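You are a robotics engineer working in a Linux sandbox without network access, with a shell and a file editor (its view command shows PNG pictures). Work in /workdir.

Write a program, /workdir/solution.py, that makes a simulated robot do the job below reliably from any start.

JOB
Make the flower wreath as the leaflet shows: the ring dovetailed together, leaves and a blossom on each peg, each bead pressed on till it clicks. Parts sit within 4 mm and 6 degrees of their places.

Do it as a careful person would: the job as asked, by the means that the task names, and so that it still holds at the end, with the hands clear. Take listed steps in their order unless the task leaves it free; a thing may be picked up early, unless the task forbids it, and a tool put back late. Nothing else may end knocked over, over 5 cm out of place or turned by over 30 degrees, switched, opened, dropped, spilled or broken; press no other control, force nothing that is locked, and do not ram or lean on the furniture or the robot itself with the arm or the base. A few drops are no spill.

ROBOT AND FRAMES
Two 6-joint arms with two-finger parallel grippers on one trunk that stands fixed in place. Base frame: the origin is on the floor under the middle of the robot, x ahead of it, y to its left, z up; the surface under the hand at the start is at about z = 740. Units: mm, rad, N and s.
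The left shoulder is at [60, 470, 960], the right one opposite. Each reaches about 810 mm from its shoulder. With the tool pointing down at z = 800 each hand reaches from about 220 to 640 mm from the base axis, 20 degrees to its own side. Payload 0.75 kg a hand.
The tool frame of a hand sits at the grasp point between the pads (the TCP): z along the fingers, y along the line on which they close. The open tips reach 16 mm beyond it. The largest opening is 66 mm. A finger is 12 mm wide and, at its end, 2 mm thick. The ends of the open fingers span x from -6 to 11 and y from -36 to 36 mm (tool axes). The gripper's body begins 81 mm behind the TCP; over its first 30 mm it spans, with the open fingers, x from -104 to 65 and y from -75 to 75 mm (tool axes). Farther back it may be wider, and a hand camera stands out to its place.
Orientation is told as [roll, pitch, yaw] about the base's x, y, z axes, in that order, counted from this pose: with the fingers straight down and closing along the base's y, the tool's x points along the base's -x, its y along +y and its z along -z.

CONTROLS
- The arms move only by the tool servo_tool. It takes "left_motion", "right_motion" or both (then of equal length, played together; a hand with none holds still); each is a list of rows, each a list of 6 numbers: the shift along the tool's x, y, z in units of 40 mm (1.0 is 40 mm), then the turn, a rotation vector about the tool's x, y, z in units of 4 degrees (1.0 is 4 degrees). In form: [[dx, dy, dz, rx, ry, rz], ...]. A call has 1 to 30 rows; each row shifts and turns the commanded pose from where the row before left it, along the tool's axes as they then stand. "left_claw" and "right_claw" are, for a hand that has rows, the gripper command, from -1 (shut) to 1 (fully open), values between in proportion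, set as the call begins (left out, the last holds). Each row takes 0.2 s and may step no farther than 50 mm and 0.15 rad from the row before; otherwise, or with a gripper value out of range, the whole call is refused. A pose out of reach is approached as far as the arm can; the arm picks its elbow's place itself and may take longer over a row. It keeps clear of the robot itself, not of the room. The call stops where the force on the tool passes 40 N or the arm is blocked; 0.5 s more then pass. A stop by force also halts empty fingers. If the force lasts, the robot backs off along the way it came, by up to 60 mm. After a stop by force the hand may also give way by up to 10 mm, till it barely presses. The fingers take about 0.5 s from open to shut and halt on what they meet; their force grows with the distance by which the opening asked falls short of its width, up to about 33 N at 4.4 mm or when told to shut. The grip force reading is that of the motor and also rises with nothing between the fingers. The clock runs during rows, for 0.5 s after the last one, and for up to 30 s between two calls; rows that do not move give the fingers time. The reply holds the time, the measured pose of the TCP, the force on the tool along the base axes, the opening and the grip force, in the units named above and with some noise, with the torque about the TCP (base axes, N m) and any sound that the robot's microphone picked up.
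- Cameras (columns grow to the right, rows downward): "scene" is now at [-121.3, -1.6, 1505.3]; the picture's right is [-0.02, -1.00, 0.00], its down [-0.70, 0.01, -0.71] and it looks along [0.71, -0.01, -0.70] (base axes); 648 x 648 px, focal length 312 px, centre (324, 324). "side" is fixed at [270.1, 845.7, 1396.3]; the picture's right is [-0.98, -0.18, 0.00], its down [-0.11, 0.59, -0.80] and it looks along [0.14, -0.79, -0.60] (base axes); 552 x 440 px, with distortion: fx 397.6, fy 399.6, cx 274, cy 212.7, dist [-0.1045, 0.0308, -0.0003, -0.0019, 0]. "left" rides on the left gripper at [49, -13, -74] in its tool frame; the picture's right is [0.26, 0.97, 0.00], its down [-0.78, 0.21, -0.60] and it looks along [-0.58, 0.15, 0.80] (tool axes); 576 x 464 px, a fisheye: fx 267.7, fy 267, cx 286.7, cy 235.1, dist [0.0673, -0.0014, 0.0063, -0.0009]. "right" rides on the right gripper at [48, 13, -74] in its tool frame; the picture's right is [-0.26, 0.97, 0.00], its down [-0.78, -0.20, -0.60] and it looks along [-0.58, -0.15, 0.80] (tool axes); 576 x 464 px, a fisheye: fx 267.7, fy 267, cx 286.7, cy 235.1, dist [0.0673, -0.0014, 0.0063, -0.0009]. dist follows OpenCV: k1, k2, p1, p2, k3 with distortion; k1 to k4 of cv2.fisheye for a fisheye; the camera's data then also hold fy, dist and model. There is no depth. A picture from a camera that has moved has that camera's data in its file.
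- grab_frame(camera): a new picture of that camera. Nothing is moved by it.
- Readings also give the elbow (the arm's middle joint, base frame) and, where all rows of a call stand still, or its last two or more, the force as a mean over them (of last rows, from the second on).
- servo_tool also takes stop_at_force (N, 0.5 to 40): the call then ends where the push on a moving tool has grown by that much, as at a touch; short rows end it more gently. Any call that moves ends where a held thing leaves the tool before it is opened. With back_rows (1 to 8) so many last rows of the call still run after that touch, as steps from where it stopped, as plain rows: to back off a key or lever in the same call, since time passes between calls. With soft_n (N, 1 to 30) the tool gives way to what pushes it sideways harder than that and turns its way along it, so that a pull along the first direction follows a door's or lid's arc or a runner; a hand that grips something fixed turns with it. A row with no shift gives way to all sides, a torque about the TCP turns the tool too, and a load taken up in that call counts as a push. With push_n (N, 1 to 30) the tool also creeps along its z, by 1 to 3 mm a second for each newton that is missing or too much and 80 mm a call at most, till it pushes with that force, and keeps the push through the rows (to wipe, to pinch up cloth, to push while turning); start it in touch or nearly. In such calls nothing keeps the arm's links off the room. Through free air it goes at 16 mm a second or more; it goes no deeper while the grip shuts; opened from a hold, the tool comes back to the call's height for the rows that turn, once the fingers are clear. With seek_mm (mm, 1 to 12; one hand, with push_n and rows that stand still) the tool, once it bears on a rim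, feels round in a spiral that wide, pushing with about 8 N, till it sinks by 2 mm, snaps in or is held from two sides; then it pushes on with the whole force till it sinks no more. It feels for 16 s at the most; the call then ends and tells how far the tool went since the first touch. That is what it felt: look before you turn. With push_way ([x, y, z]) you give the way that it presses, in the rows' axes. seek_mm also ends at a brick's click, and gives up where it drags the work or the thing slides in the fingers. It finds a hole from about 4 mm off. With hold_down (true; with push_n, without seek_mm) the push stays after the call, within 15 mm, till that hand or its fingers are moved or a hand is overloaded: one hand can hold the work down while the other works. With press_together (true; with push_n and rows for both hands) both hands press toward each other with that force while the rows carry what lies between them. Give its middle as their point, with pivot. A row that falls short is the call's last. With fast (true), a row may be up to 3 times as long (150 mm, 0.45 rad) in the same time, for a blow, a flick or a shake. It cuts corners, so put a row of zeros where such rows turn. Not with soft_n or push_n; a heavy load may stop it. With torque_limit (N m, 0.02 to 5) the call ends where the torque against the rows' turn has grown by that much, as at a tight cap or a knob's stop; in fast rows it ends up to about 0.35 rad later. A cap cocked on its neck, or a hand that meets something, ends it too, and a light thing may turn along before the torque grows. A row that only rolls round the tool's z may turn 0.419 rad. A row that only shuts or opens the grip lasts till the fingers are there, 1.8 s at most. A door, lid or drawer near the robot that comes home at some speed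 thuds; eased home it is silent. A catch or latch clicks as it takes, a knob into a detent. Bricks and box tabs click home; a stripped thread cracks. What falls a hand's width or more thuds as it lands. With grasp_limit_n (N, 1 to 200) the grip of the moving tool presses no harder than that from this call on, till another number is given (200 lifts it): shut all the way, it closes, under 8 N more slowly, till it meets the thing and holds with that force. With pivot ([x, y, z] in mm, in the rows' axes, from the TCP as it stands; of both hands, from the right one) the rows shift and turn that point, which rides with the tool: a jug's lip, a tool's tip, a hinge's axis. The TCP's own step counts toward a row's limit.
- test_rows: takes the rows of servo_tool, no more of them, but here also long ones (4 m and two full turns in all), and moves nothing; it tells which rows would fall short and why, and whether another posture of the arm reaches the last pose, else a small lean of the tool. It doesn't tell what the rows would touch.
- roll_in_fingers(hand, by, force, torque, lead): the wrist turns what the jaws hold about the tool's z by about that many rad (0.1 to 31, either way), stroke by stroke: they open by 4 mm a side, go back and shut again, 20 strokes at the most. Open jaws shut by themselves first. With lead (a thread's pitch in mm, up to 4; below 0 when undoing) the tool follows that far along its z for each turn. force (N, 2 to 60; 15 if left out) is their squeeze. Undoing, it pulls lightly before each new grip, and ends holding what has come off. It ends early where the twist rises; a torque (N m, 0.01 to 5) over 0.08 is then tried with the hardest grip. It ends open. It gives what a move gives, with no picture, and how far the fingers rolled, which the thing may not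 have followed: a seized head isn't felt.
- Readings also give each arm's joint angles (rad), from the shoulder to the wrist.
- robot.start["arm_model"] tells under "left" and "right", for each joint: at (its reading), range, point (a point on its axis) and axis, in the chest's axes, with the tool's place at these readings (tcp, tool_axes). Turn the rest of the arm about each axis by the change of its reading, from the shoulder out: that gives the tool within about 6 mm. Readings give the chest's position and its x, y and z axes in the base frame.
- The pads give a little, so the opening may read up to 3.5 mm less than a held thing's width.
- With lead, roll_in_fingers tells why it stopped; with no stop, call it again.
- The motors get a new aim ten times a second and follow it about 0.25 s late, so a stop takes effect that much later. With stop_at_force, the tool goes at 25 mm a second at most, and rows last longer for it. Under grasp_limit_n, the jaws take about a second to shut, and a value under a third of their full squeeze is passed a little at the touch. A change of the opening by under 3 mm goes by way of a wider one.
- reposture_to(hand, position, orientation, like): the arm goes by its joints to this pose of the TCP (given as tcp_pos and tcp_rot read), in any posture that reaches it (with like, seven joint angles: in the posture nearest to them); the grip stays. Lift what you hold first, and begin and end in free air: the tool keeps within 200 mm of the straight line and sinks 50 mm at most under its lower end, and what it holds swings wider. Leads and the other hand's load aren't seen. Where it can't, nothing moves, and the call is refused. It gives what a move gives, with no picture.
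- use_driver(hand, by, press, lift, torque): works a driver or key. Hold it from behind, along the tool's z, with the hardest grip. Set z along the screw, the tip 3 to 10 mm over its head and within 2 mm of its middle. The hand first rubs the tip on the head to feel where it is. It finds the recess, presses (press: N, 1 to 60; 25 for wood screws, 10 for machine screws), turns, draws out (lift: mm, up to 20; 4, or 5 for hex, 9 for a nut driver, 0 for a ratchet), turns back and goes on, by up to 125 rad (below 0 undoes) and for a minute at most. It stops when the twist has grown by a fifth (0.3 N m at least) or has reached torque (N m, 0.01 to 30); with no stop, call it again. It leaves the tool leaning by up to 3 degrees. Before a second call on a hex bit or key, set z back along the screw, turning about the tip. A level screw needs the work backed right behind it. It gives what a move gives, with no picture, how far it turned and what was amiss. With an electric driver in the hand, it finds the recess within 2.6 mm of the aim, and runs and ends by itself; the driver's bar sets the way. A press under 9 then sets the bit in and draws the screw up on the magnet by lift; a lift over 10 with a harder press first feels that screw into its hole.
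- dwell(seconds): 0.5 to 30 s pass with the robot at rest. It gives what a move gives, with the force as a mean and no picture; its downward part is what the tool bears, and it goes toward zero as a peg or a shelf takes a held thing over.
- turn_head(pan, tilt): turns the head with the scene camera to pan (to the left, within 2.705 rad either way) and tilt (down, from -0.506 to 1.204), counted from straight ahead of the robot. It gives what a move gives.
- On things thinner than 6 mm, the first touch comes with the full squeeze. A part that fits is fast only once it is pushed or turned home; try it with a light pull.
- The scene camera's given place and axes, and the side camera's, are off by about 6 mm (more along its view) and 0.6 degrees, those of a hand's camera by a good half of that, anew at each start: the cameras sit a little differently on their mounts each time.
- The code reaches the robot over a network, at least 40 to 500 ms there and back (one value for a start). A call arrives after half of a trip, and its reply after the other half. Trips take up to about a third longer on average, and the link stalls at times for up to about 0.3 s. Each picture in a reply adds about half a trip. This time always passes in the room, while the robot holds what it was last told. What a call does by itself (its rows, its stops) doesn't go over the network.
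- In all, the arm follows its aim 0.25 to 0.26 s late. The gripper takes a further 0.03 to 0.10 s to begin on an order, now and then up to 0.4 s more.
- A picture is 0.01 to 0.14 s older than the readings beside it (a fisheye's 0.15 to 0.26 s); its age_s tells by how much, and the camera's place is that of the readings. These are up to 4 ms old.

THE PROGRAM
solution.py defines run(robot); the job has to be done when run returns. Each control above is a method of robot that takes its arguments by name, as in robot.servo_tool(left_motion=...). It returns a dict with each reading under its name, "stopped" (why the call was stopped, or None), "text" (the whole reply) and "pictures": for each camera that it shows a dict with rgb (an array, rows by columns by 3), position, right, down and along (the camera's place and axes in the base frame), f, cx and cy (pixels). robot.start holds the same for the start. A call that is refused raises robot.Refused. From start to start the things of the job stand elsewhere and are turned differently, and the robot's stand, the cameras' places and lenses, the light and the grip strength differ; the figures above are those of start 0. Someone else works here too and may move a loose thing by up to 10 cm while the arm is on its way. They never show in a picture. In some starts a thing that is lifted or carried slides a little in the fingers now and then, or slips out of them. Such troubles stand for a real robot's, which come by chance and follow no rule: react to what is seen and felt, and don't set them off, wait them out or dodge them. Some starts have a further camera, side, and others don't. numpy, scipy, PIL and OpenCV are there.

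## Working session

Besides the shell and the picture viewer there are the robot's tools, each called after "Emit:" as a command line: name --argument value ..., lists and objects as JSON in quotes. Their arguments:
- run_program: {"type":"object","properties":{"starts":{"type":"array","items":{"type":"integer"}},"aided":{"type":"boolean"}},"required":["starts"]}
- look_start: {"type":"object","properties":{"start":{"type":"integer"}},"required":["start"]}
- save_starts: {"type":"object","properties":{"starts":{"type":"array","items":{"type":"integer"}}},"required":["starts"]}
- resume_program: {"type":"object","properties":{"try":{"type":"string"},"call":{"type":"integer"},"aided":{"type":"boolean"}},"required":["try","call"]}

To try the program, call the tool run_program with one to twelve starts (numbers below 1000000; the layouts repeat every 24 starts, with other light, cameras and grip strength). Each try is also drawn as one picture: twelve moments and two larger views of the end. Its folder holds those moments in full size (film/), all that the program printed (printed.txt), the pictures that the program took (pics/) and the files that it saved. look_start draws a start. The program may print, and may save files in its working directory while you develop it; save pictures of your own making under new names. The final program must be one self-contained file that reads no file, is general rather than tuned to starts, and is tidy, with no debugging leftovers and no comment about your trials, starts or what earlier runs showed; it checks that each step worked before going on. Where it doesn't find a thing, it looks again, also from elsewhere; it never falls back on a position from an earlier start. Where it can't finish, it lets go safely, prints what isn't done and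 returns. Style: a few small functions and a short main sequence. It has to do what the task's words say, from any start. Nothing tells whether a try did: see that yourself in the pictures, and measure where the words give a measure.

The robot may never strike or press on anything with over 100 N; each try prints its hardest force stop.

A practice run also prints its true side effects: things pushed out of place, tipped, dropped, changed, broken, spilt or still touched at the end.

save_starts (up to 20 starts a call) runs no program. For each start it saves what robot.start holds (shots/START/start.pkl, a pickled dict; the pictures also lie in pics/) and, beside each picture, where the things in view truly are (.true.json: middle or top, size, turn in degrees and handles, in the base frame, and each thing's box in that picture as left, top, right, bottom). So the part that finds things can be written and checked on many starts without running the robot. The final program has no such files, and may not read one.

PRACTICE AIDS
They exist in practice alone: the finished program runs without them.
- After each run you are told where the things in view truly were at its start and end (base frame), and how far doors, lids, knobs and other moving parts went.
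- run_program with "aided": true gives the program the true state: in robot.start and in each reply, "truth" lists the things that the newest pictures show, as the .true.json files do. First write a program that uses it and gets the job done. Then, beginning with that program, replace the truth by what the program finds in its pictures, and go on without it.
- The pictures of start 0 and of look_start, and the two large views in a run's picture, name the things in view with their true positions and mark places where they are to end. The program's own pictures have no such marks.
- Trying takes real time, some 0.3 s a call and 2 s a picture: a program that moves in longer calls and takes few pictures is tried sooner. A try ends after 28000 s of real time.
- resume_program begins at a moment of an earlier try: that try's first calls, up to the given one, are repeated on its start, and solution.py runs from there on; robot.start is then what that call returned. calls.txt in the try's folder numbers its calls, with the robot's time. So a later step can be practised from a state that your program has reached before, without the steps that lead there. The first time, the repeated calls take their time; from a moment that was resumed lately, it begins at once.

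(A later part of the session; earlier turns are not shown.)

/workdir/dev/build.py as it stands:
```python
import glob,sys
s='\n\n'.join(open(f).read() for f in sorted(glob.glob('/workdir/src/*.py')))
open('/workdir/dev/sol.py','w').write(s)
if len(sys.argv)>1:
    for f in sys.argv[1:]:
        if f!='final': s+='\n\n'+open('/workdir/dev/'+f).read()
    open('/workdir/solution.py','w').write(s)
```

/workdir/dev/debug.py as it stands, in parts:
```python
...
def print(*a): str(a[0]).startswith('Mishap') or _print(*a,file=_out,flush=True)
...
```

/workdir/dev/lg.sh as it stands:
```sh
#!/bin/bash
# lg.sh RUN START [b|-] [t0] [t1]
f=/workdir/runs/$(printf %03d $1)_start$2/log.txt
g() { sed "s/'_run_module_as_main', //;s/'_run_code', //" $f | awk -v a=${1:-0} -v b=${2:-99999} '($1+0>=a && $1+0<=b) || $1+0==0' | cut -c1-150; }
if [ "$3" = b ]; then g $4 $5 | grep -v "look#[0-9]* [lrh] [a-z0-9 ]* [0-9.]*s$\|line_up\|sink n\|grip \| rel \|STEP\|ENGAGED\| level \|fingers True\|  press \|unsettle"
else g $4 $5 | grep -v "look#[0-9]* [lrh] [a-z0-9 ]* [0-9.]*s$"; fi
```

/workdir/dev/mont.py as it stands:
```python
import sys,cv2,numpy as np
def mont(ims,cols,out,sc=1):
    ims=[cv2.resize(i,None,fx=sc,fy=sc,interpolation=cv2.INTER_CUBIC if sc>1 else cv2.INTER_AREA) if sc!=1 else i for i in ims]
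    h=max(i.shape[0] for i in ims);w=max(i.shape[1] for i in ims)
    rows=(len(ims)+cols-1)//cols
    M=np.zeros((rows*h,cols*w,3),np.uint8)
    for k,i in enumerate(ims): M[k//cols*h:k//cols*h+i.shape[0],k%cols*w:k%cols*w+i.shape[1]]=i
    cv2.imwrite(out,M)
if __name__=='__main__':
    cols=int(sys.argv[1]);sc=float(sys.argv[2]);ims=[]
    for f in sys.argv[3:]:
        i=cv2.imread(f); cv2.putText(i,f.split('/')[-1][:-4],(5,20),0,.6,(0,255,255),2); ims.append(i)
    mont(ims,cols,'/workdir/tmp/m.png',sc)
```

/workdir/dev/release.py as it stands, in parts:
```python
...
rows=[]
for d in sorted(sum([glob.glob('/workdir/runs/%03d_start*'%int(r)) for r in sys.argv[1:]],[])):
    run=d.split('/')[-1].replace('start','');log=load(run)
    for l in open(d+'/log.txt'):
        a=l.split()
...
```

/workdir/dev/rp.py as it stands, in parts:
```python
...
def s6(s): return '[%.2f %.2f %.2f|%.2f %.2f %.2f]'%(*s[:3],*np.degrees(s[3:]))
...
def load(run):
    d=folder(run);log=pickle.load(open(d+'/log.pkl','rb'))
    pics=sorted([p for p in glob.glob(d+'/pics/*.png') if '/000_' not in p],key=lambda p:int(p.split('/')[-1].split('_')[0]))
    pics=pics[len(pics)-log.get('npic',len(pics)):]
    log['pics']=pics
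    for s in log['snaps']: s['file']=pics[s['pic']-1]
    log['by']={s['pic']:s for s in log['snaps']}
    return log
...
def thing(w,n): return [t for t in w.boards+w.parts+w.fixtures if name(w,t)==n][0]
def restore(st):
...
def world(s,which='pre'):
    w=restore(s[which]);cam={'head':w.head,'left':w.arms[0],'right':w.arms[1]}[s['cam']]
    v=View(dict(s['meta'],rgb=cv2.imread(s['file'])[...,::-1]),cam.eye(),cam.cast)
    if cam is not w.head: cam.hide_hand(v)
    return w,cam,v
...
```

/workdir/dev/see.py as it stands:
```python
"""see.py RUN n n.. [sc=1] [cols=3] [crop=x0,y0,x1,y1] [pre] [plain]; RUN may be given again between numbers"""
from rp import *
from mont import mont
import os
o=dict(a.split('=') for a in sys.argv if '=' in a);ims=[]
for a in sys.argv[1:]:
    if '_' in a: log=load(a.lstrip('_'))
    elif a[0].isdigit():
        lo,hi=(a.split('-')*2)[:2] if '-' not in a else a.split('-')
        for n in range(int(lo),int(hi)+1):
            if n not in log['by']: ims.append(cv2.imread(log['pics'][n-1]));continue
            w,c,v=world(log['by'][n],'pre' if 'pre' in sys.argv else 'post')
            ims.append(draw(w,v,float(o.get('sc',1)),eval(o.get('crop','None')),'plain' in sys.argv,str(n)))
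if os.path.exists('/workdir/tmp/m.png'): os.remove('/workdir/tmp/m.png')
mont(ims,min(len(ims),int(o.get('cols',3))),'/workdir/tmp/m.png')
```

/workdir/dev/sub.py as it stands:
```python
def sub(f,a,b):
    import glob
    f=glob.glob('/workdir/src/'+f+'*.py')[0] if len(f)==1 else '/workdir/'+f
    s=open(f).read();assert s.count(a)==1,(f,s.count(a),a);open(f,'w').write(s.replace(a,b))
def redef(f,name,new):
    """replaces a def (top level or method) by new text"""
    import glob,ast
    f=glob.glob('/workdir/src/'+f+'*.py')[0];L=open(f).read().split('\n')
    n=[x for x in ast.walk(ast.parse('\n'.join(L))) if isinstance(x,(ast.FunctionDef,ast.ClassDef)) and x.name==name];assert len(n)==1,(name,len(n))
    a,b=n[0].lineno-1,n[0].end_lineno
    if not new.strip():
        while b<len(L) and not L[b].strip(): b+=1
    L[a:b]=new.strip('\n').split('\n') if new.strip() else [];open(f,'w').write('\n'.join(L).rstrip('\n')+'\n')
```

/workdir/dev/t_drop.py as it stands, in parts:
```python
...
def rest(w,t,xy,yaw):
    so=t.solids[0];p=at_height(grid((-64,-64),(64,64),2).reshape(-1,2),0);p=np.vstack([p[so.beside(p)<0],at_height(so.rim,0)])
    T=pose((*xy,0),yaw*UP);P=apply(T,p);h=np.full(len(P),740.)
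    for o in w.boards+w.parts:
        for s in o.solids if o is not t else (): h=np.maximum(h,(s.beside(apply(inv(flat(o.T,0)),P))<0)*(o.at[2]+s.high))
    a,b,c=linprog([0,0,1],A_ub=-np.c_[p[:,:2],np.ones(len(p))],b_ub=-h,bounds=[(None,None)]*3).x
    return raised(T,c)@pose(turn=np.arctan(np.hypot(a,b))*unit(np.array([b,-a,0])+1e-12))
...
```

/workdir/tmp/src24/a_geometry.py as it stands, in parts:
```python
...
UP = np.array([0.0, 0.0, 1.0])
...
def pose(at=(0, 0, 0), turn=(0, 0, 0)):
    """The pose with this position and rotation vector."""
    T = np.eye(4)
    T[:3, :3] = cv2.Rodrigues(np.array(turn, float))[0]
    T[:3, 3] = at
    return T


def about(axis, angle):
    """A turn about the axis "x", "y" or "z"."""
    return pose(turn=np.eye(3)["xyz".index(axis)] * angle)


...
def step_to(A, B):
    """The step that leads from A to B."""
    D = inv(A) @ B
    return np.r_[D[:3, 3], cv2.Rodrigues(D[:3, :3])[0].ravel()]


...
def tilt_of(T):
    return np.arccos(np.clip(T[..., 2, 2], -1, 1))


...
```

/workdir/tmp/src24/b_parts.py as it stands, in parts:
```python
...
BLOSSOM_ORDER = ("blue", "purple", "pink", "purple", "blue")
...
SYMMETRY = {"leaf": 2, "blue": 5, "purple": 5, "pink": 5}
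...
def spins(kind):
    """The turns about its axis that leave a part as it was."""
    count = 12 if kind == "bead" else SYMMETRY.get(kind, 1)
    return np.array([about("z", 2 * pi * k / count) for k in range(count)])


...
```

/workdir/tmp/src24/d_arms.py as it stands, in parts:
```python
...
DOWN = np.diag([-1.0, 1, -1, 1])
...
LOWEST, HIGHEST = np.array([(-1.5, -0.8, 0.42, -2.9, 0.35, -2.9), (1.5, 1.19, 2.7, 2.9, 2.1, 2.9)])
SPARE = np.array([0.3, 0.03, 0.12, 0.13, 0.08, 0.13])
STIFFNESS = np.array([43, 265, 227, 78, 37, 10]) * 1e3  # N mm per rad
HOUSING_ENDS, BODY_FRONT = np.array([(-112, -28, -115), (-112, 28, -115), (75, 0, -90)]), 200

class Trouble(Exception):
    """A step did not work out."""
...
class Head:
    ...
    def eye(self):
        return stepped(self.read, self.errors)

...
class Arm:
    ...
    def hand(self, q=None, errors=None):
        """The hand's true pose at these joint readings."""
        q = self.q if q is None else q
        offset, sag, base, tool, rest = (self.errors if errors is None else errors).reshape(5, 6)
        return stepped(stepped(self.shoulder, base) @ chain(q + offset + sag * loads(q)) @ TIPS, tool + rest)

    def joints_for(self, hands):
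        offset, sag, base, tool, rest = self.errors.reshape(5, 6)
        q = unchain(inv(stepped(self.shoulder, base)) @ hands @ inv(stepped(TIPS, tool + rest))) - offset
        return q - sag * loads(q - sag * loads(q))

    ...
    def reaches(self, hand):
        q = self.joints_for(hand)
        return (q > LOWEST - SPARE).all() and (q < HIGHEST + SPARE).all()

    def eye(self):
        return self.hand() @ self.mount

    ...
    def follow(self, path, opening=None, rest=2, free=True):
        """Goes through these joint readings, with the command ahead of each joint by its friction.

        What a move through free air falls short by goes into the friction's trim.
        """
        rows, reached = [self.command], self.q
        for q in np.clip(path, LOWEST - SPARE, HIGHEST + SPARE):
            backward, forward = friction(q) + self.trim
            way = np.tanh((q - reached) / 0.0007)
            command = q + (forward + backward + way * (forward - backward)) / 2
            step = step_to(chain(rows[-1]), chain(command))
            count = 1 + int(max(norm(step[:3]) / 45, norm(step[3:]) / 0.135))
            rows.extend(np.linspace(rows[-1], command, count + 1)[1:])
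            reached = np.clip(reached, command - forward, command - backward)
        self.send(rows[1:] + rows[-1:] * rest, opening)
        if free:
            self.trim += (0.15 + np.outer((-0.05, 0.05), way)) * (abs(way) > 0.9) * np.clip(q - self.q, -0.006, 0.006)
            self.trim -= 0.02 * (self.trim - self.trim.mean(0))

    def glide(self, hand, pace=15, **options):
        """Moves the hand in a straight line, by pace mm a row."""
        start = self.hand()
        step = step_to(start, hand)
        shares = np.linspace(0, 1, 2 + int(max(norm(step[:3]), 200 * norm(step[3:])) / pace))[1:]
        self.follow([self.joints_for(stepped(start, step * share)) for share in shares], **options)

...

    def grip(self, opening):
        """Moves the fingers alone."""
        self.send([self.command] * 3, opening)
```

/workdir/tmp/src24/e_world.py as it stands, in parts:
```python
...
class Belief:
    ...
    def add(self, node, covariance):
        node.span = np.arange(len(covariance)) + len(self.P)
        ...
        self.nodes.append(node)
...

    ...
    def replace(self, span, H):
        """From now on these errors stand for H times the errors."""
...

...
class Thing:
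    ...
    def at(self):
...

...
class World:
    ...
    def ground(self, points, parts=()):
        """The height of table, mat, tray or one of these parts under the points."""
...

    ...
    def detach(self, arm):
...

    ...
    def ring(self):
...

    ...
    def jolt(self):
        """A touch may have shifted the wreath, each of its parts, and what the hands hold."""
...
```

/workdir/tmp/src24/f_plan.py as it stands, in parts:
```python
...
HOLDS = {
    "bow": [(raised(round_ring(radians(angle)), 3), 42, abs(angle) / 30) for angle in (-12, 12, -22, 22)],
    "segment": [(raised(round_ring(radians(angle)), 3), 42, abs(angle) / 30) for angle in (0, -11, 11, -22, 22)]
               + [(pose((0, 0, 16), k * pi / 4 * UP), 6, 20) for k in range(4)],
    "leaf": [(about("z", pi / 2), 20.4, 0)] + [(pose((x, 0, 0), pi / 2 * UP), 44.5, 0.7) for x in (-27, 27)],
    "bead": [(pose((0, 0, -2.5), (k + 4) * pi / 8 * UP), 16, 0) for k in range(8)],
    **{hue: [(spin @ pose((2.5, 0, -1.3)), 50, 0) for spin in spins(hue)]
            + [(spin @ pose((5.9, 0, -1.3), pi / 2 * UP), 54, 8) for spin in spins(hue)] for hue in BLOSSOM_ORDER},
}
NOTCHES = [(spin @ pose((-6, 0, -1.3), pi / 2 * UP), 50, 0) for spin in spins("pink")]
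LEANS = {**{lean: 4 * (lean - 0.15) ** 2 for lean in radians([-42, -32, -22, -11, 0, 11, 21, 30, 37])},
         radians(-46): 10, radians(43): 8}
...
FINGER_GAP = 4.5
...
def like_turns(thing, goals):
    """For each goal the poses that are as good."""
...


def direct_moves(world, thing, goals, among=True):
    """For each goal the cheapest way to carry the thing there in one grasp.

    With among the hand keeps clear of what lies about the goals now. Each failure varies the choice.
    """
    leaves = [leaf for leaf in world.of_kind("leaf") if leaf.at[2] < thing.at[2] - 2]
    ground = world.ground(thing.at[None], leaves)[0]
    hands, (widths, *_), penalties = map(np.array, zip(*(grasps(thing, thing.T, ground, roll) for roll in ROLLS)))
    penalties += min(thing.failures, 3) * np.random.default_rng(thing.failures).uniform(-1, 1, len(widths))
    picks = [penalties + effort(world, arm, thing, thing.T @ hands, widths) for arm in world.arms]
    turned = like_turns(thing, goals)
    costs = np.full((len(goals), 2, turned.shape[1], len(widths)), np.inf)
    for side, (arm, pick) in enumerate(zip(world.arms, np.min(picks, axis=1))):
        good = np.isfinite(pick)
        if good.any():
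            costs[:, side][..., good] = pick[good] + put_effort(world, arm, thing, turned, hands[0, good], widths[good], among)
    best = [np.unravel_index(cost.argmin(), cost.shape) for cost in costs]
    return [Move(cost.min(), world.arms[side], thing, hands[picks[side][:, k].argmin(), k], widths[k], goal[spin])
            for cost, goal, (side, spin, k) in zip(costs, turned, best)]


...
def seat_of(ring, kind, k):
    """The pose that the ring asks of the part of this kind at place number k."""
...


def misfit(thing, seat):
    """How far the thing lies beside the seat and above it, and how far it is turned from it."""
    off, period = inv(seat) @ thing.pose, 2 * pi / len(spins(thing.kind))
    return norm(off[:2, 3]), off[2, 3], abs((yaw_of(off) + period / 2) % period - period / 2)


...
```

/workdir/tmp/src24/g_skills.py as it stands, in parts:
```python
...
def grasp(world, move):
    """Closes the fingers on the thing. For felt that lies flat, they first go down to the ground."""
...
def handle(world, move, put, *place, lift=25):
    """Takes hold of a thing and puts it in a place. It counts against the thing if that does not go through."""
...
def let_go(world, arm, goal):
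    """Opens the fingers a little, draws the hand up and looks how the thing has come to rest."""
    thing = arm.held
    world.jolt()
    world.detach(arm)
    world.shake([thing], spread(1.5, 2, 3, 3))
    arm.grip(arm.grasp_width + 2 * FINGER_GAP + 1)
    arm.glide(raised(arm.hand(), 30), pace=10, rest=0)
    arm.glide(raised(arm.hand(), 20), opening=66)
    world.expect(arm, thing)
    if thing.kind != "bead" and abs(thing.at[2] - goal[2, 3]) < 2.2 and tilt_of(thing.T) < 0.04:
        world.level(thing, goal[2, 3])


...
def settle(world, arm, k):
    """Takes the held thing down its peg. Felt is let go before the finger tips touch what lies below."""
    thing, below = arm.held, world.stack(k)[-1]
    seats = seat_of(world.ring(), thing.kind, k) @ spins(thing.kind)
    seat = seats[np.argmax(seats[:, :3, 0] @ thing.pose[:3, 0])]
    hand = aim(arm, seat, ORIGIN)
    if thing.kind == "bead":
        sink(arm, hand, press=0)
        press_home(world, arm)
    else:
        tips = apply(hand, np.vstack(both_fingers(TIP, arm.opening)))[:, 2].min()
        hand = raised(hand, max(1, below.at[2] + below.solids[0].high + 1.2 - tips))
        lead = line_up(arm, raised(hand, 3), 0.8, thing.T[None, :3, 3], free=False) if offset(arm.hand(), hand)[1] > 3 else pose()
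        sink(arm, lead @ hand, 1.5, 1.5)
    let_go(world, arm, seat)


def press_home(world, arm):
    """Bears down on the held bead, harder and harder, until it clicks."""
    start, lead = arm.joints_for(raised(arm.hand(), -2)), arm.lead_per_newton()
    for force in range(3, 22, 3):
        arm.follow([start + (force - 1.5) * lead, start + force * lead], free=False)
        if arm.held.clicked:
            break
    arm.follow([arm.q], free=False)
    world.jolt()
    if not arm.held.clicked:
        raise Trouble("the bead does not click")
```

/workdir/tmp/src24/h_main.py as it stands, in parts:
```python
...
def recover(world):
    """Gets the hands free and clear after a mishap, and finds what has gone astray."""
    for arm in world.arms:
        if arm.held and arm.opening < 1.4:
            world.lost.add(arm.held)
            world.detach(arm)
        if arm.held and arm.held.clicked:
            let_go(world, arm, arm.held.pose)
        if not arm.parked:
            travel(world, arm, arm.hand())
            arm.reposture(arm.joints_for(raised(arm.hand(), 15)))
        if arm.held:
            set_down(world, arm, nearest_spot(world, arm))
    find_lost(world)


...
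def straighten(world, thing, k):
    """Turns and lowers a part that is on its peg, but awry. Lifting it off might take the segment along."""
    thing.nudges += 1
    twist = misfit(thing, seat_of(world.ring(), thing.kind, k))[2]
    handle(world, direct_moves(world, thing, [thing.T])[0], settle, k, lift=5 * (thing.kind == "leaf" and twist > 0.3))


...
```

```bash
cd /workdir && cat > dev/t_grip2.py <<'E'
from rp import *
rows=[]
for d in sorted(sum([glob.glob('/workdir/runs/%03d_start*'%int(r)) for r in sys.argv[1:]],[])):
    run=d.split('/')[-1].replace('start','');log=load(run);cur=None;L=list(open(d+'/log.txt'))
    for i,l in enumerate(L):
        a=l.split()
        if len(a)<3: continue
        if a[1]=='PICK': cur=a[4] if a[4][:2] in('bl','pu','pi') else None
        elif a[1].startswith('look#'): pic=int(a[1][5:])
        elif a[1]=='sink': ts=float(a[0])
        elif cur and (a[1:3]==['grip','0.0'] or a[1]=='STOPPED' and '40 N' in l):
            w=restore(log['by'][pic]['post']);t=thing(w,cur)
            m=[m for m in log['moves'] if m['t']<ts+.3 and 'sink' in m['by']][-1];arm=w.arms[m['side']=='right']
            H=inv(t.T)@arm.hand(m['q']);sp=max(spins(t.kind),key=lambda s:max(abs(s[:3,0]@H[:3,1]),abs(s[:3,1]@H[:3,1])));H=inv(sp)@H
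            mode='NN' if abs(H[1,1])>abs(H[0,1]) else 'TN'
            out=''
            for l2 in L[i+1:]:
                if ' PUT ' in l2 or 'TIPPED' in l2: out='ok';break
                if 'TROUBLE' in l2: out=l2.split('TROUBLE')[1][:40] if 'left the tool' not in l2 else 'slip +%d'%(float(l2.split()[0])-float(a[0]));break
            after=''
            if pic+1 in log['by']:
                w2=restore(log['by'][pic+1]['post'])
                try:
                    t2=thing(w2,cur)
                    if t2.holder and cur in log['by'][pic+1]['seen']: after=s6(step_to(inv(H),t2.T@sp))
                except Exception as e: pass
            rows.append((mode,run,int(a[0]),float(a[4]) if a[1]=='grip' else -1,np.degrees(np.arcsin(H[2,0])),*H[:3,3],np.degrees(np.arcsin(H[0,1]*np.sign(H[1,1]) if mode=='NN' else H[1,1]*np.sign(H[0,1]))),np.sign(H[0,0] if mode=='NN' else H[1,0]),t.at[2]-w.ground(t.at[None])[0],out,after));cur=None
print('n',len(rows),'      grip lean  x y z  yaw camside over')
for r in sorted(rows,key=lambda r:r[5]):
    if r[0]=='NN': print(*r[:3],np.round(r[3:-2],1),*r[-2:])
tn=[r for r in rows if r[0]=='TN'];print('TN',len(tn),collections.Counter((round(r[3]/4)*4,r[-2][:4]) for r in tn))
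for r in tn:
    if r[3]<47: print(*r[:3],np.round(r[3:-2],1),*r[-2:])
E
python3 dev/t_grip2.py 23 24
```

```text
n 98       grip lean  x y z  yaw camside over
NN 024_16 954 [38.9 21.2 -9.4 -2.1 -0.1 -0.  -1.   5.1] ok [5.53 -0.08 0.19|-1.49 -0.00 8.71]
NN 024_16 1134 [38.3 37.1 -8.8  1.3  2.6 -0.  -1.   0.1] ok [5.87 -0.07 0.14|1.43 -0.75 -5.29]
NN 024_23 1118 [35.7 30.1 -7.8 -0.   2.  -0.1 -1.  14.1] ok 
NN 024_23 1203 [35.7 29.7 -7.4 -0.   2.3  0.1 -1.  13.9] ok 
NN 024_9 914 [37.3 29.8 -7.1 -0.1  1.1  0.2 -1.   0.6] ok [4.81 0.00 -0.58|0.23 -0.18 -0.25]
NN 024_7 1199 [ 0.2 11.1 -7.   0.7  0.1 -0.2 -1.   0.1]  the grasp of the blue failed ['build',  
NN 024_7 1142 [38.8 11.  -6.5  0.8 -0.7  0.1 -1.   5.1]  the blue does not show where it was ['h 
NN 024_7 1234 [39.2 10.8 -5.7  1.1 -0.4  0.1  1.   0.2] ok [4.80 0.68 0.56|-0.27 0.27 -0.88]
NN 024_2 1239 [38.1 20.9 -5.4  1.   1.4 -0.2  1.   0.1] ok [0.15 0.88 -0.29|0.33 0.66 -0.12]
NN 023_14 431 [39.2 36.8 -4.6  0.7  0.1 -0.1  1.   3.7] ok 
NN 023_14 206 [39.  37.  -4.5  1.9  0.8  0.   1.   3.7] ok 
NN 024_0 947 [37.2 36.8 -4.3  0.5  3.2 -0.2  1.  14.2]  the blue does not show where it was ['h 
NN 023_14 363 [38.9 36.8 -4.3  1.  -0.7  0.1  1.   3.7] ok 
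NN 023_14 400 [38.1 36.9 -4.3  0.2  2.5  0.1  1.   0.4] ok 
NN 023_1 237 [38.4 37.1 -4.2 -1.6  2.7  0.4  1.   0.4] ok 
NN 024_16 896 [ 0.  21.1 -4.1 -0.4  0.9  0.1  1.   0.3]  the grasp of the blue failed ['build',  
NN 024_5 1002 [37.2 30.1 -4.1 -0.6  2.4 -0.2  1.   0.3] ok [-0.22 -0.57 -0.17|-0.80 0.28 -0.03]
NN 023_14 286 [39.1 36.6 -4.1  0.9  0.3 -0.4  1.   3.5] ok 
NN 023_14 322 [37.7 30.4 -4.   0.5  1.8  0.1  1.   0.7] ok 
NN 024_6 742 [38.1 37.  -3.7 -0.1  2.2  0.2  1.   0.1] ok [0.03 0.05 0.17|0.33 -0.33 -0.59]
NN 024_2 1008 [37.1 30.1 -3.7 -0.4  1.3 -0.1  1.   0.2] ok [0.37 -0.41 -0.99|-0.29 0.18 -0.25]
NN 023_1 365 [39.  36.8 -3.7  0.4 -0.4  0.2  1.   3.4] ok 
NN 024_6 832 [37.9 37.1 -3.6 -0.2  2.5 -0.1  1.   0.1] ok [0.38 -0.46 0.27|0.53 -0.58 -0.91]
NN 023_1 325 [38.1 37.2 -3.6  0.5  2.3  0.2  1.   0.4] ok 
NN 023_14 246 [37.4 37.2 -3.6  2.3  2.4 -0.4  1.   0.8] ok 
NN 024_18 905 [36.8 30.4 -3.5  1.   1.1 -0.2  1.   0.2] ok [0.04 1.16 -0.76|-0.27 0.14 0.08]
NN 023_1 409 [37.2 37.3 -3.4  0.4  2.5  0.2  1.   0.5] ok 
NN 023_1 281 [39.3 36.9 -3.4  1.1 -0.5 -0.1  1.   3.5] ok 
NN 024_2 1114 [37.6 30.1 -3.3  0.4  1.8  0.1  1.   0.1] ok [0.07 0.85 -0.36|0.38 0.48 0.39]
NN 023_1 446 [39.  37.1 -3.2  0.   0.2 -0.3  1.   3.5] ok 
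NN 024_16 921 [36.9 30.4 -3.2  0.5  1.7 -0.4  1.   0.5] slip +12 
NN 023_1 184 [39.1 37.1 -2.6 -0.1 -0.7  0.1  1.   2.8] ok 
NN 024_5 753 [36.5 37.5 -2.  -0.2  2.8  0.1  1.   0.1] ok [0.52 -0.00 -0.58|-0.04 0.37 0.42]
NN 024_5 946 [52.6 20.9  3.7  0.2 -2.2 -0.1 -1.   7. ] ok [-0.06 0.06 1.24|3.35 -0.55 -0.54]
TN 64 Counter({(48, 'ok'): 34, (52, 'ok'): 18, (48, 'slip'): 6, (44, 'ok'): 1, (52, ' the'): 1, (48, ' the'): 1, (36, ' the'): 1, (40, ' the'): 1, (52, 'slip'): 1})
TN 023_14 157 [45.5 37.   3.1  3.1  0.7  0.1  1.  10.1] ok 
TN 024_13 1172 [37.6 37.3  3.9  3.9  1.8 -0.   1.  14.3]  the purple does not show where it was [ [4.34 6.72 -1.15|0.35 1.45 16.73]
TN 024_16 789 [ 38.5 -42.    1.8   2.    0.9   0.1  -1.   10.1]  the blue is held so that its place is o [2.69 5.76 -1.26|-1.05 5.10 14.40]
```

```bash
cd /workdir && cat > dev/e1.py <<'E'
from sub import *
sub('f','''    **{hue: [(spin @ pose((2.5, 0, -1.3)), 50, 0) for spin in spins(hue)]
            + [(spin @ pose((5.9, 0, -1.3), pi / 2 * UP), 54, 8) for spin in spins(hue)] for hue in BLOSSOM_ORDER},
}
NOTCHES = [(spin @ pose((-6, 0, -1.3), pi / 2 * UP), 50, 0) for spin in spins("pink")]
''','''}
''')
redef('f','grasps','''
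def blossom_holds(slanted, lying):
    """Slanted fingers put a corner into each of two notches. Steep ones take a petal and the notch opposite,
    unless the blossom lies flat, where that may squeeze it out."""
    holds = [(pose((-7.6, 0, 1.8), pi / 2 * UP), 50, 0) if slanted else (pose((-12.5, 0, -1.3), pi / 2 * UP), 50, 3),
             (pose((2.5, 0, -1.3)), 50, 6 * (slanted or lying)), (pose((5.9, 0, -1.3), pi / 2 * UP), 54, 8 + 6 * lying)]
    return [(spin @ hold, width, penalty) for hold, width, penalty in holds for spin in spins("pink")]


def grasps(thing, T, ground, roll=0.0):
    """All grasps of a thing that lies at T: the hand's poses in its frame, the widths and the penalties.

    The hand leans about the line between the fingers, and rolls so that one of them is the higher.
    What has to be straightened is best held by its middle.
    """
    frame, holds, found = np.eye(4), HOLDS.get(thing.kind), []
    if thing.kind == "bead" and tilt_of(T) > 0.8:
        frame, holds = about("y", -tilt_of(T)), holds[:1] + [(hold, width, 25) for hold, width, _ in holds[1:]]
    for side, lean in itertools.product((-1, 1), LEANS):
        for hold, width, penalty in holds or blossom_holds(abs(lean) > 0.5, T[2, 3] < ground + 6):
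            slant, skew = np.sin(lean), abs(roll) * width / 2
            corner = max(hold[2, 3] - 2.5 * abs(slant), min(0, ground - T[2, 3]) + 0.5 + 2 * skew)
            ahead = slant * (7 if corner > -1 else 4) * (thing.kind in SYMMETRY)
            tips = pose((-ahead, 0, corner + 5 * abs(slant) - skew - hold[2, 3]), (roll, 0, 0))
            penalty += np.inf if roll and corner > thing.solids[0].high - 1.3 else LEANS[lean] + 30 * abs(roll)
            penalty += (thing.nudges > 0) * norm(hold[:2, 3]) / 8
            found.append((frame @ hold @ about("z", side * pi / 2) @ tips @ about("y", lean) @ DOWN, width, penalty))
    return [np.array(column) for column in zip(*found)]
''')
sub('f','''def direct_moves(world, thing, goals, among=True):
    """For each goal the cheapest way to carry the thing there in one grasp.

    With among the hand keeps clear of what lies about the goals now. Each failure varies the choice.
    """''','''def direct_moves(world, thing, goals, among=True, exact=False):
    """For each goal the cheapest way to carry the thing there in one grasp, or, unless exact, to a like turn.

    With among the hand keeps clear of what lies about the goals now. Each failure varies the choice.
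    """''')
sub('f',"    turned = like_turns(thing, goals)\n","    turned = like_turns(thing, goals)[:, :1 if exact else None]\n")
sub('f','''def misfit(thing, seat):''','''def nearest_seat(ring, thing, k):
    """Of the like turns of the thing's seat at place number k, the one nearest to how it lies."""
    seats = seat_of(ring, thing.kind, k) @ spins(thing.kind)
    return seats[np.argmax(seats[:, :3, 0] @ thing.pose[:3, 0])]


def misfit(thing, seat):''')
sub('g','''    seats = seat_of(world.ring(), thing.kind, k) @ spins(thing.kind)
    seat = seats[np.argmax(seats[:, :3, 0] @ thing.pose[:3, 0])]
''','''    seat = nearest_seat(world.ring(), thing, k)
''')
sub('h','''    twist = misfit(thing, seat_of(world.ring(), thing.kind, k))[2]
    handle(world, direct_moves(world, thing, [thing.T])[0], settle, k, lift=5 * (thing.kind == "leaf" and twist > 0.3))
''','''    seat = nearest_seat(world.ring(), thing, k)
    jammed = thing.kind == "leaf" and misfit(thing, seat)[2] > 0.3
    handle(world, direct_moves(world, thing, [seat], exact=True)[0], settle, k, lift=5 * jammed)
''')
sub('h','''        if arm.held and arm.opening < 1.4:
            world.lost.add(arm.held)
            world.detach(arm)
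''','''        if arm.held and arm.opening < 0.55 * arm.grasp_width - 1.9:
            world.lost.add(arm.held)
            world.detach(arm)
            arm.grip(arm.opening + 2 * FINGER_GAP)
''')
sub('g','''    """Opens the fingers a little, draws the hand up and looks how the thing has come to rest."""
    thing = arm.held
''','''    """Stops pressing, opens the fingers a little, draws the hand up and looks how the thing has come to rest."""
    thing = arm.held
    arm.relax()
''')
sub('g','''    arm.follow([arm.q], free=False)
    world.jolt()
    if not arm.held.clicked:
        raise Trouble("the bead does not click")''','''    else:
        arm.relax()
        world.jolt()
        raise Trouble("the bead does not click")''')
sub('g','''        if arm.held.clicked:
            break
    else:
        arm.relax()
        world.jolt()
        raise Trouble("the bead does not click")''','''        if arm.held.clicked:
            return
    arm.relax()
    world.jolt()
    raise Trouble("the bead does not click")''')
sub('d','''        start = self.hand()
        step = step_to(start, hand)
''','''        start, end = self.hand(), self.hand(np.clip(self.joints_for(hand), *LIMITS))
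        if norm(step_to(end, hand)[:3]) > 10:
            raise Trouble(f"the {self.side} arm does not reach")
        step = step_to(start, hand)
''')
sub('d','''SPARE = np.array([0.3, 0.03, 0.12, 0.13, 0.08, 0.13])
''','''SPARE = np.array([0.3, 0.03, 0.12, 0.13, 0.08, 0.13])
LIMITS = LOWEST - SPARE, HIGHEST + SPARE
''')
sub('d',"        return (q > LOWEST - SPARE).all() and (q < HIGHEST + SPARE).all()","        return (np.clip(q, *LIMITS) == q).all()")
sub('d',"np.clip(path, LOWEST - SPARE, HIGHEST + SPARE)","np.clip(path, *LIMITS)")
sub('g',"LOWEST - SPARE, HIGHEST + SPARE)","*LIMITS)")
sub('d','''    def grip(self, opening):''','''    def relax(self):
        """Stays where it is, with no push any way."""
        self.follow([self.q], rest=1, free=False)

    def grip(self, opening):''')
E
python3 dev/e1.py && python3 dev/build.py debug.py && dev/lg.sh 24 16 - 1175 1400 | cut -c1-200; dev/lg.sh 24 23 - 1250 1500 | cut -c1-200 | tail -30; cat dev/rp.py
```

```text
   0 fingers False [0.5 -1.8 3.9|-0.1 0.2 0.1]
   0 fingers False [1.2 1.4 0.5|-0.1 0.1 -0.0]
1186  bead be1 True (698.7 373.4 747.0 y0.0 t0.0) -0.21
1186 PICK call 759 be1 left cost 3.1 w16 (698.7 373.4 747.0 y0.0 t0.0) lean -22 at [ 0.   0.  -1.6] to (478.4 103.6 770.0 y-89.3 t0.0)
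1195  bead be1 True (699.3 372.9 747.0 y0.0 t0.0) -0.21 -0.18
1197  bead be1 True (699.8 373.1 747.0 y0.0 t0.0) -0.21 -0.18
1199  line_up n 1 off 1.52 1.8 [0. 0.]
1200  sink n 1 off 0.52 0.6
1202  grip 0.0 -> 0.1
1203  grip 25.0 -> 25.1
1203 TROUBLE the grasp of the bead failed ['build', 'advance', 'handle', 'grasp']
1215  bead be2 True (675.6 429.3 757.0 y0.0 t0.0) -0.25
1215 PICK call 775 be2 left cost 1.5 w16 (675.6 429.3 757.0 y0.0 t0.0) lean 21 at [ 0.   0.  -1.6] to (478.4 103.6 770.0 y-119.3 t0.0)
1231  bead be2 True (675.6 429.4 757.0 y0.0 t0.0) -0.25 -0.27
1233  bead be2 True (675.7 429.4 757.0 y0.0 t0.0) -0.25 -0.27 -0.29
1235  line_up n 1 off 0.64 0.8 [0. 0.]
1237  sink n 2 off 1.05 -2.2
1239  grip 0.0 -> 16.0
1252  line_up n 1 off 0.53 2.4 [0. 0.]
1254  sink n 1 off 0.34 0.4
1254    rel [0.0 0.5 6.1|-0.0 0.0 0.3] j3 1.28
1254  ENGAGED
1256  sink n 1 off 0.69 0.7
1256 PRESS call 796 (478.5 103.4 770.7 y-119.7 t0.1)
1257 TEXT heard: snap
1257   press [-0.3  0.  -2. ] [ 0.1 -0.  -0.2] F [3.0, -2.1, 9.3] w 16.0
1258   press [-0.5 -0.2 -1.9] [-0.  -0.1 -0.3] F [1.3, -1.5, -0.5] w 16.0
1258 PRESSED True (478.0 103.2 768.8 y-119.4 t0.1)
1260  grip 26.0 -> 26.1
1262  bead be2 True (479.8 102.1 780.0 y0.0 t0.0) -0.26
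1262 PUT be2 (479.8 102.1 780.0 y0.0 t0.0) 1[1.4 -0.6 10.0|-0.2 0.1 0.0]
1262 STEP bead 2
1268  bead be0 True (472.5 528.6 747.0 y0.0 t0.0) -0.25
1268 PICK call 804 be0 left cost 0.7 w16 (472.5 528.6 747.0 y0.0 t0.0) lean 11 at [ 0.  0. -2.] to (395.0 55.3 770.0 y58.8 t0.0)
1271  bead be0 True (473.3 528.8 747.0 y0.0 t0.0) -0.25 -0.30
1273  bead be0 True (472.9 528.9 747.0 y0.0 t0.0) -0.25 -0.30 -0.26
1276  line_up n 2 off 0.94 1.9 [0. 0.]
1279  sink n 2 off 0.78 -1.8
1280  grip 0.0 -> 15.4
1290  line_up n 1 off 0.10 1.3 [0. 0.]
1292  sink n 1 off 1.60 -1.3
1292    rel [1.3 0.8 4.1|-0.1 0.0 -0.3] j3 1.37
1292  ENGAGED
1293 TEXT heard: snap
1293  sink n 1 off 0.96 0.5
1293 PRESS call 823 (394.5 56.1 770.5 y59.5 t0.3)
1295   press [ 0.1 -0.6 -0.1] [ 0.2  0.2 -0.1] F [0.7, 0.3, 9.6] w 15.4
1296   press [ 0.1 -0.6 -0.1] [ 0.2  0.3 -0.1] F [3.8, -3.9, 1.4] w 15.4
1296 PRESSED True (394.6 55.5 770.5 y59.7 t0.1)
1297  grip 26.0 -> 26.5
1300  bead be0 True (394.9 52.8 779.9 y0.0 t0.0) -0.31
1300 PUT be0 (394.9 52.8 779.9 y0.0 t0.0) 2[0.7 -1.6 10.0|-0.1 0.1 0.7]
1300 STEP bead 3
1300 PICK call 829 be1 left cost 2.8 w16 (699.6 373.1 747.0 y0.0 t0.0) lean -22 at [ 0.   0.  -1.6] to (393.2 -40.1 770.0 y-60.3 t0.0)
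1306  bead be1 False (699.6 373.1 747.0 y0.0 t0.0) -0.21 -0.18
1306  look#171 l be3 be4 tr0 MISS be1 0.1s
1306 TROUBLE the bead does not show where it was ['handle', 'grasp', 'confirm', 'expect', 'miss']
1309 SEEK be1 (699.6 373.1 747.0 y0.0 t0.0)
1309 GATHER {'bead'}
1318  bead be4 True (788.6 371.7 747.0 y0.0 t0.0)
1318 NEW be4(788.6 371.7 747.0 y0.0 t0.0)
1318 gathered, lacking set()
1333  bead be3 True (743.4 323.6 747.0 y0.0 t0.0)
1333 PICK call 841 be3 left cost 4.5 w16 (743.4 323.6 747.0 y0.0 t0.0) lean 37 at [ 0.  0. -1.] to (393.2 -40.1 770.0 y-90.3 t0.0)
1337  bead be3 True (743.5 323.5 747.0 y0.0 t0.0) -0.26
1339  bead be3 True (743.6 323.5 747.0 y0.0 t0.0) -0.26 -0.31
1341  line_up n 1 off 0.39 1.6 [0. 0.]
1343  sink n 2 off 0.76 -2.0
1345  grip 0.0 -> 15.5
1356  line_up n 2 off 0.54 1.5 [0. 0.]
1357  sink n 1 off 0.78 0.2
1357    rel [-0.3 -0.2 5.6|-0.1 0.3 -0.1] j3 1.08
1357  ENGAGED
1359  sink n 1 off 0.77 2.3
1359 PRESS call 860 (393.4 -40.3 772.3 y-90.5 t0.1)
1360 TEXT heard: snap
1360   press [-0. -0. -1.] [-0. -0. -0.] F [-5.9, 6.4, 8.1] w 15.5
1361   press [-0.5  0.4 -0.6] [-0.4 -0.1 -0. ] F [-5.0, 4.1, -1.9] w 15.5
1361 PRESSED True (392.9 -39.9 771.7 y-90.7 t0.2)
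1363  grip 26.0 -> 25.7
1366  bead be3 True (394.1 -39.0 779.9 y0.0 t0.0) -0.25
1366 PUT be3 (394.1 -39.0 779.9 y0.0 t0.0) 3[0.9 0.4 10.0|0.1 0.1 0.4]
1366 STEP bead 4
1374  bead be2 True (655.5 527.2 747.0 y0.0 t0.0) -0.12
1374 PICK call 869 be2 left cost 4.3 w16 (655.5 527.2 747.0 y0.0 t0.0) lean 37 at [ 0.  0. -1.] to (476.3 -87.3 770.0 y-29.8 t0.0)
1388  bead be2 True (654.9 525.9 747.0 y0.0 t0.0) -0.12 -0.28
1389  bead be2 True (654.8 526.3 747.0 y0.0 t0.0) -0.12 -0.28 -0.31
1392  line_up n 1 off 0.41 2.4 [0. 0.]
1394  sink n 2 off 0.66 -2.0
1396  grip 0.0 -> 16.1
: too many troubles

1259 PUT pi0 (374.3 -27.7 757.2 y-71.4 t0.0) 3[0.3 0.3 0.3|-0.0 0.1 -0.0]
1259 STEP purple 4
1259 PICK call 632 pu0 right cost 0.5 w50 (435.1 -511.7 760.0 y23.0 t0.0) lean 11 at [ 0.   2.6 -0.8] to (364.2 -123.0 757.0 y132.0 t0.0)
1273  line_up n 2 off 0.93 1.1 [0. 0.]
1276  sink n 2 off 0.83 -0.6
1278  grip 0.0 -> 50.2
1282 STOPPED stopped in row 6 (right hand): the held thing left the tool; the commanded pose is now the measured one
1282 TEXT stopped in row 6 (right hand): the held thing left the tool; the commanded pose is now the measured one
1282 TROUBLE the right arm stopped: stopped in row 6 (right hand): the held thing left the tool; the commanded pose is now  ['thread', 'hover', 'trave
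1286 SEEK pu0 (453.9 -454.8 802.9 y40.8 t0.6)
1286 GATHER {'purple'}
1302 NEW pu1(286.8 -516.8 739.1 y54.3 t0.1)
1302 gathered, lacking set()
1302 PICK call 653 pu1 left cost inf w50 (286.8 -516.8 739.1 y54.3 t0.1) lean -42 at [-3.3  0.   3.8] to (348.0 -378.0 750.0 y0.0 t0.0)
1302 TROUBLE no hand can get at a purple ['build', 'advance', 'lay_down', 'handle', 'grasp']
1310 PICK call 656 pu1 left cost inf w50 (286.8 -516.8 739.1 y54.3 t0.1) lean -42 at [-3.3  0.   3.8] to (348.0 -378.0 750.0 y0.0 t0.0)
1310 TROUBLE no hand can get at a purple ['build', 'advance', 'lay_down', 'handle', 'grasp']
1315 PICK call 659 pu1 left cost inf w50 (286.8 -516.8 739.1 y54.3 t0.1) lean -42 at [-3.3  0.   3.8] to (348.0 -378.0 750.0 y0.0 t0.0)
1315 TROUBLE no hand can get at a purple ['build', 'advance', 'lay_down', 'handle', 'grasp']
1321 PICK call 662 pu1 left cost inf w50 (286.8 -516.8 739.1 y54.3 t0.1) lean -42 at [-3.3  0.   3.8] to (348.0 -378.0 750.0 y0.0 t0.0)
1321 TROUBLE no hand can get at a purple ['build', 'advance', 'lay_down', 'handle', 'grasp']
1327 PICK call 665 pu1 left cost inf w50 (286.8 -516.8 739.1 y54.3 t0.1) lean -42 at [-3.3  0.   3.8] to (348.0 -378.0 750.0 y0.0 t0.0)
1327 TROUBLE no hand can get at a purple ['build', 'advance', 'lay_down', 'handle', 'grasp']
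1333 PICK call 668 pu1 left cost inf w50 (286.8 -516.8 739.1 y54.3 t0.1) lean -42 at [-3.3  0.   3.8] to (348.0 -378.0 750.0 y0.0 t0.0)
1333 TROUBLE no hand can get at a purple ['build', 'advance', 'lay_down', 'handle', 'grasp']
1338 PICK call 671 pu1 left cost inf w50 (286.8 -516.8 739.1 y54.3 t0.1) lean -42 at [-3.3  0.   3.8] to (348.0 -378.0 750.0 y0.0 t0.0)
1338 TROUBLE no hand can get at a purple ['build', 'advance', 'lay_down', 'handle', 'grasp']
: too many troubles

1338 END calls 671 pics 142 cpu 92
"""replay helpers: load(run) ; world(snap,'pre'|'post') -> (world, camera, view)"""
from sol import *
import pickle,glob,zlib,sys,time
np.set_printoptions(precision=2,suppress=True,linewidth=200)
def f(T): return '(%.1f %.1f %.1f y%.1f t%.1f)'%(*T[:3,3],np.degrees(yaw_of(T)),np.degrees(tilt_of(T)))
def s6(s): return '[%.2f %.2f %.2f|%.2f %.2f %.2f]'%(*s[:3],*np.degrees(s[3:]))
def folder(run):
    a,b=run.split('_') if '_' in run else (None,run)
    return sorted(glob.glob('/workdir/runs/%s_start%s'%('%03d'%int(a) if a else '*',b)))[-1]
def load(run):
    d=folder(run);log=pickle.load(open(d+'/log.pkl','rb'))
    pics=sorted([p for p in glob.glob(d+'/pics/*.png') if '/000_' not in p],key=lambda p:int(p.split('/')[-1].split('_')[0]))
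    pics=pics[len(pics)-log.get('npic',len(pics)):]
    log['pics']=pics
    for s in log['snaps']: s['file']=pics[s['pic']-1]
    log['by']={s['pic']:s for s in log['snaps']}
    return log
def name(w,t): return t.kind[:2]+str(w.of_kind(t.kind).index(t))
def thing(w,n): return [t for t in w.boards+w.parts+w.fixtures if name(w,t)==n][0]
def restore(st):
    w=World.__new__(World);w.robot=None;w.wreath={};w.lost=set();w.belief=Belief();w.boards,w.parts,w.fixtures=[],[],[]
    if st['P']:
        P=np.frombuffer(zlib.decompress(st['P'])).reshape(st['n'],st['n']);w.belief.P=P+np.triu(P,1).T
    cams=[]
    for cls,d in zip((Head,Arm,Arm),st['cams']):
        c=cls.__new__(cls);c.__dict__.update({k:(v.copy() if hasattr(v,'copy') else v) for k,v in d.items()});c.belief=w.belief;c.held=None;cams.append(c);w.belief.nodes.append(c)
    w.head,w.arms=cams[0],cams[1:];w.middle=st['middle']
    for kind,T,holder,span,g,*more in st['things']:
        t=Thing(kind,T.copy());getattr(w,g).append(t)
        if more: t.__dict__.update(more[0])
        if span is not None: t.span=span;w.belief.nodes.append(t)
        if holder: t.holder=w.arms[holder=='right'];t.holder.held=t
    for k,v in st.get('extra',{}).items(): setattr(w,k,{a:thing(w,b) for a,b in v.items()})
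    return w
def world(s,which='pre'):
    w=restore(s[which]);cam={'head':w.head,'left':w.arms[0],'right':w.arms[1]}[s['cam']]
    v=View(dict(s['meta'],rgb=cv2.imread(s['file'])[...,::-1]),cam.eye(),cam.cast)
    if cam is not w.head: cam.hide_hand(v)
    return w,cam,v
def draw(w,v,sc=1,crop=None,plain=False,label=''):
    im=np.uint8(v.rgb[...,::-1]);x0,y0=0,0
    if crop: x0,y0,x1,y1=crop;im=im[y0:y1,x0:x1]
    im=cv2.resize(im,None,fx=sc,fy=sc,interpolation=cv2.INTER_CUBIC)
    for t in [] if plain else w.boards+w.parts+w.fixtures:
        T=t.pose
        if (inv(v.T)@T)[2,3]<0: continue
        for so in t.solids:
            p=so.edges(lambda p:v.pixels(p,T),apply(inv(T),v.T[:3,3]))[0]
            if not len(p): continue
            px=v.pixels(p,T)
            for q,ok in zip(px,v.shows(px)):
                c=((q-(x0,y0)+.5)*sc-.5).round().astype(int)
                if ok and 0<=c[0]<im.shape[1] and 0<=c[1]<im.shape[0]: im[c[1]:c[1]+1+(sc>1.4),c[0]:c[0]+1+(sc>1.4)]=(0,0,255) if so.hue else (255,255,0)
        c=(v.pixels(t.at[None])[0]-(x0,y0))*sc
        if abs(c).max()<3000: cv2.putText(im,name(w,t),(int(c[0])+12,int(c[1])-12),0,.4,(255,255,255),1)
    cv2.putText(im,label,(5,18),0,.6,(0,255,255),2)
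    return im
def refilter(log,first,last):
    """runs the filter anew over snaps first..last (no handling in between)"""
    w=restore(log['by'][first]['pre'])
    for n in range(first,last+1):
        if n not in log['by']: continue
        s=log['by'][n];w0,c0,v=world(s);c=([w.head]+w.arms)[([w0.head]+w0.arms).index(c0)]
        c.mount,c.opening,c.cast=c0.mount,c0.opening,c0.cast;c.note(c.shoulder@chain(c0.q));v.T=c.eye()
        seen=w.study(c,v,[thing(w,a) for a in s['wanted']])
        yield n,w,c,v,seen
```

```bash
cd /workdir && grep -n "look#15[5-9]\|look#16[0-2]\|look#17[1-4]" runs/024_start16/log.txt | cut -c1-150; dev/lg.sh 24 16 - 1420 1500 | cut -c1-200; python3 dev/see.py 24_16 155 157 158 171 173 174 sc=1 cols=3
```

```text
477:1195  look#155 l be1 be2 be3 be4 tr0 0.1s
479:1197  look#156 l be1 be2 tr0 0.1s
486:1215  look#157 l be2 be3 tr0 0.1s
489:1231  look#158 l be2 be3 be4 0.1s
491:1233  look#159 l be2 be3 be4 0.1s
495:1249  look#160 l be2 bl1 bo0 le0 le1 le4 ma0 pi0 pu1 se0 se1 se4 0.3s
496:1251  look#161 l be2 bl1 bo0 le0 le1 le4 ma0 pu1 se0 se1 se4 0.3s
499:1254  look#162 l be2 bl1 bo0 le0 le1 le4 ma0 pu1 se0 se1 se4 0.3s
543:1306  look#171 l be3 be4 tr0 MISS be1 0.1s
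549:1318  look#172 l be2 be3 be4 tr0 0.1s
552:1333  look#173 l be3 be4 se4 tr0 0.2s
555:1337  look#174 l be3 be4 0.0s
   0 fingers False [0.5 -1.8 3.9|-0.1 0.2 0.1]
   0 fingers False [1.2 1.4 0.5|-0.1 0.1 -0.0]
1424  bead be4 True (788.7 371.4 747.0 y0.0 t0.0)
1424 PICK call 900 be4 left cost inf w16 (788.7 371.4 747.0 y0.0 t0.0) lean -42 at [ 0.   0.  -0.8] to (370.0 -400.0 757.0 y0.0 t0.0)
1424 TROUBLE no hand can get at a bead ['build', 'advance', 'lay_down', 'handle', 'grasp']
1427 PICK call 903 be4 left cost inf w16 (788.7 371.4 747.0 y0.0 t0.0) lean -42 at [ 0.   0.  -0.8] to (370.0 -400.0 757.0 y0.0 t0.0)
1427 TROUBLE no hand can get at a bead ['build', 'advance', 'lay_down', 'handle', 'grasp']
: too many troubles

1427 END calls 903 pics 187 cpu 103
```

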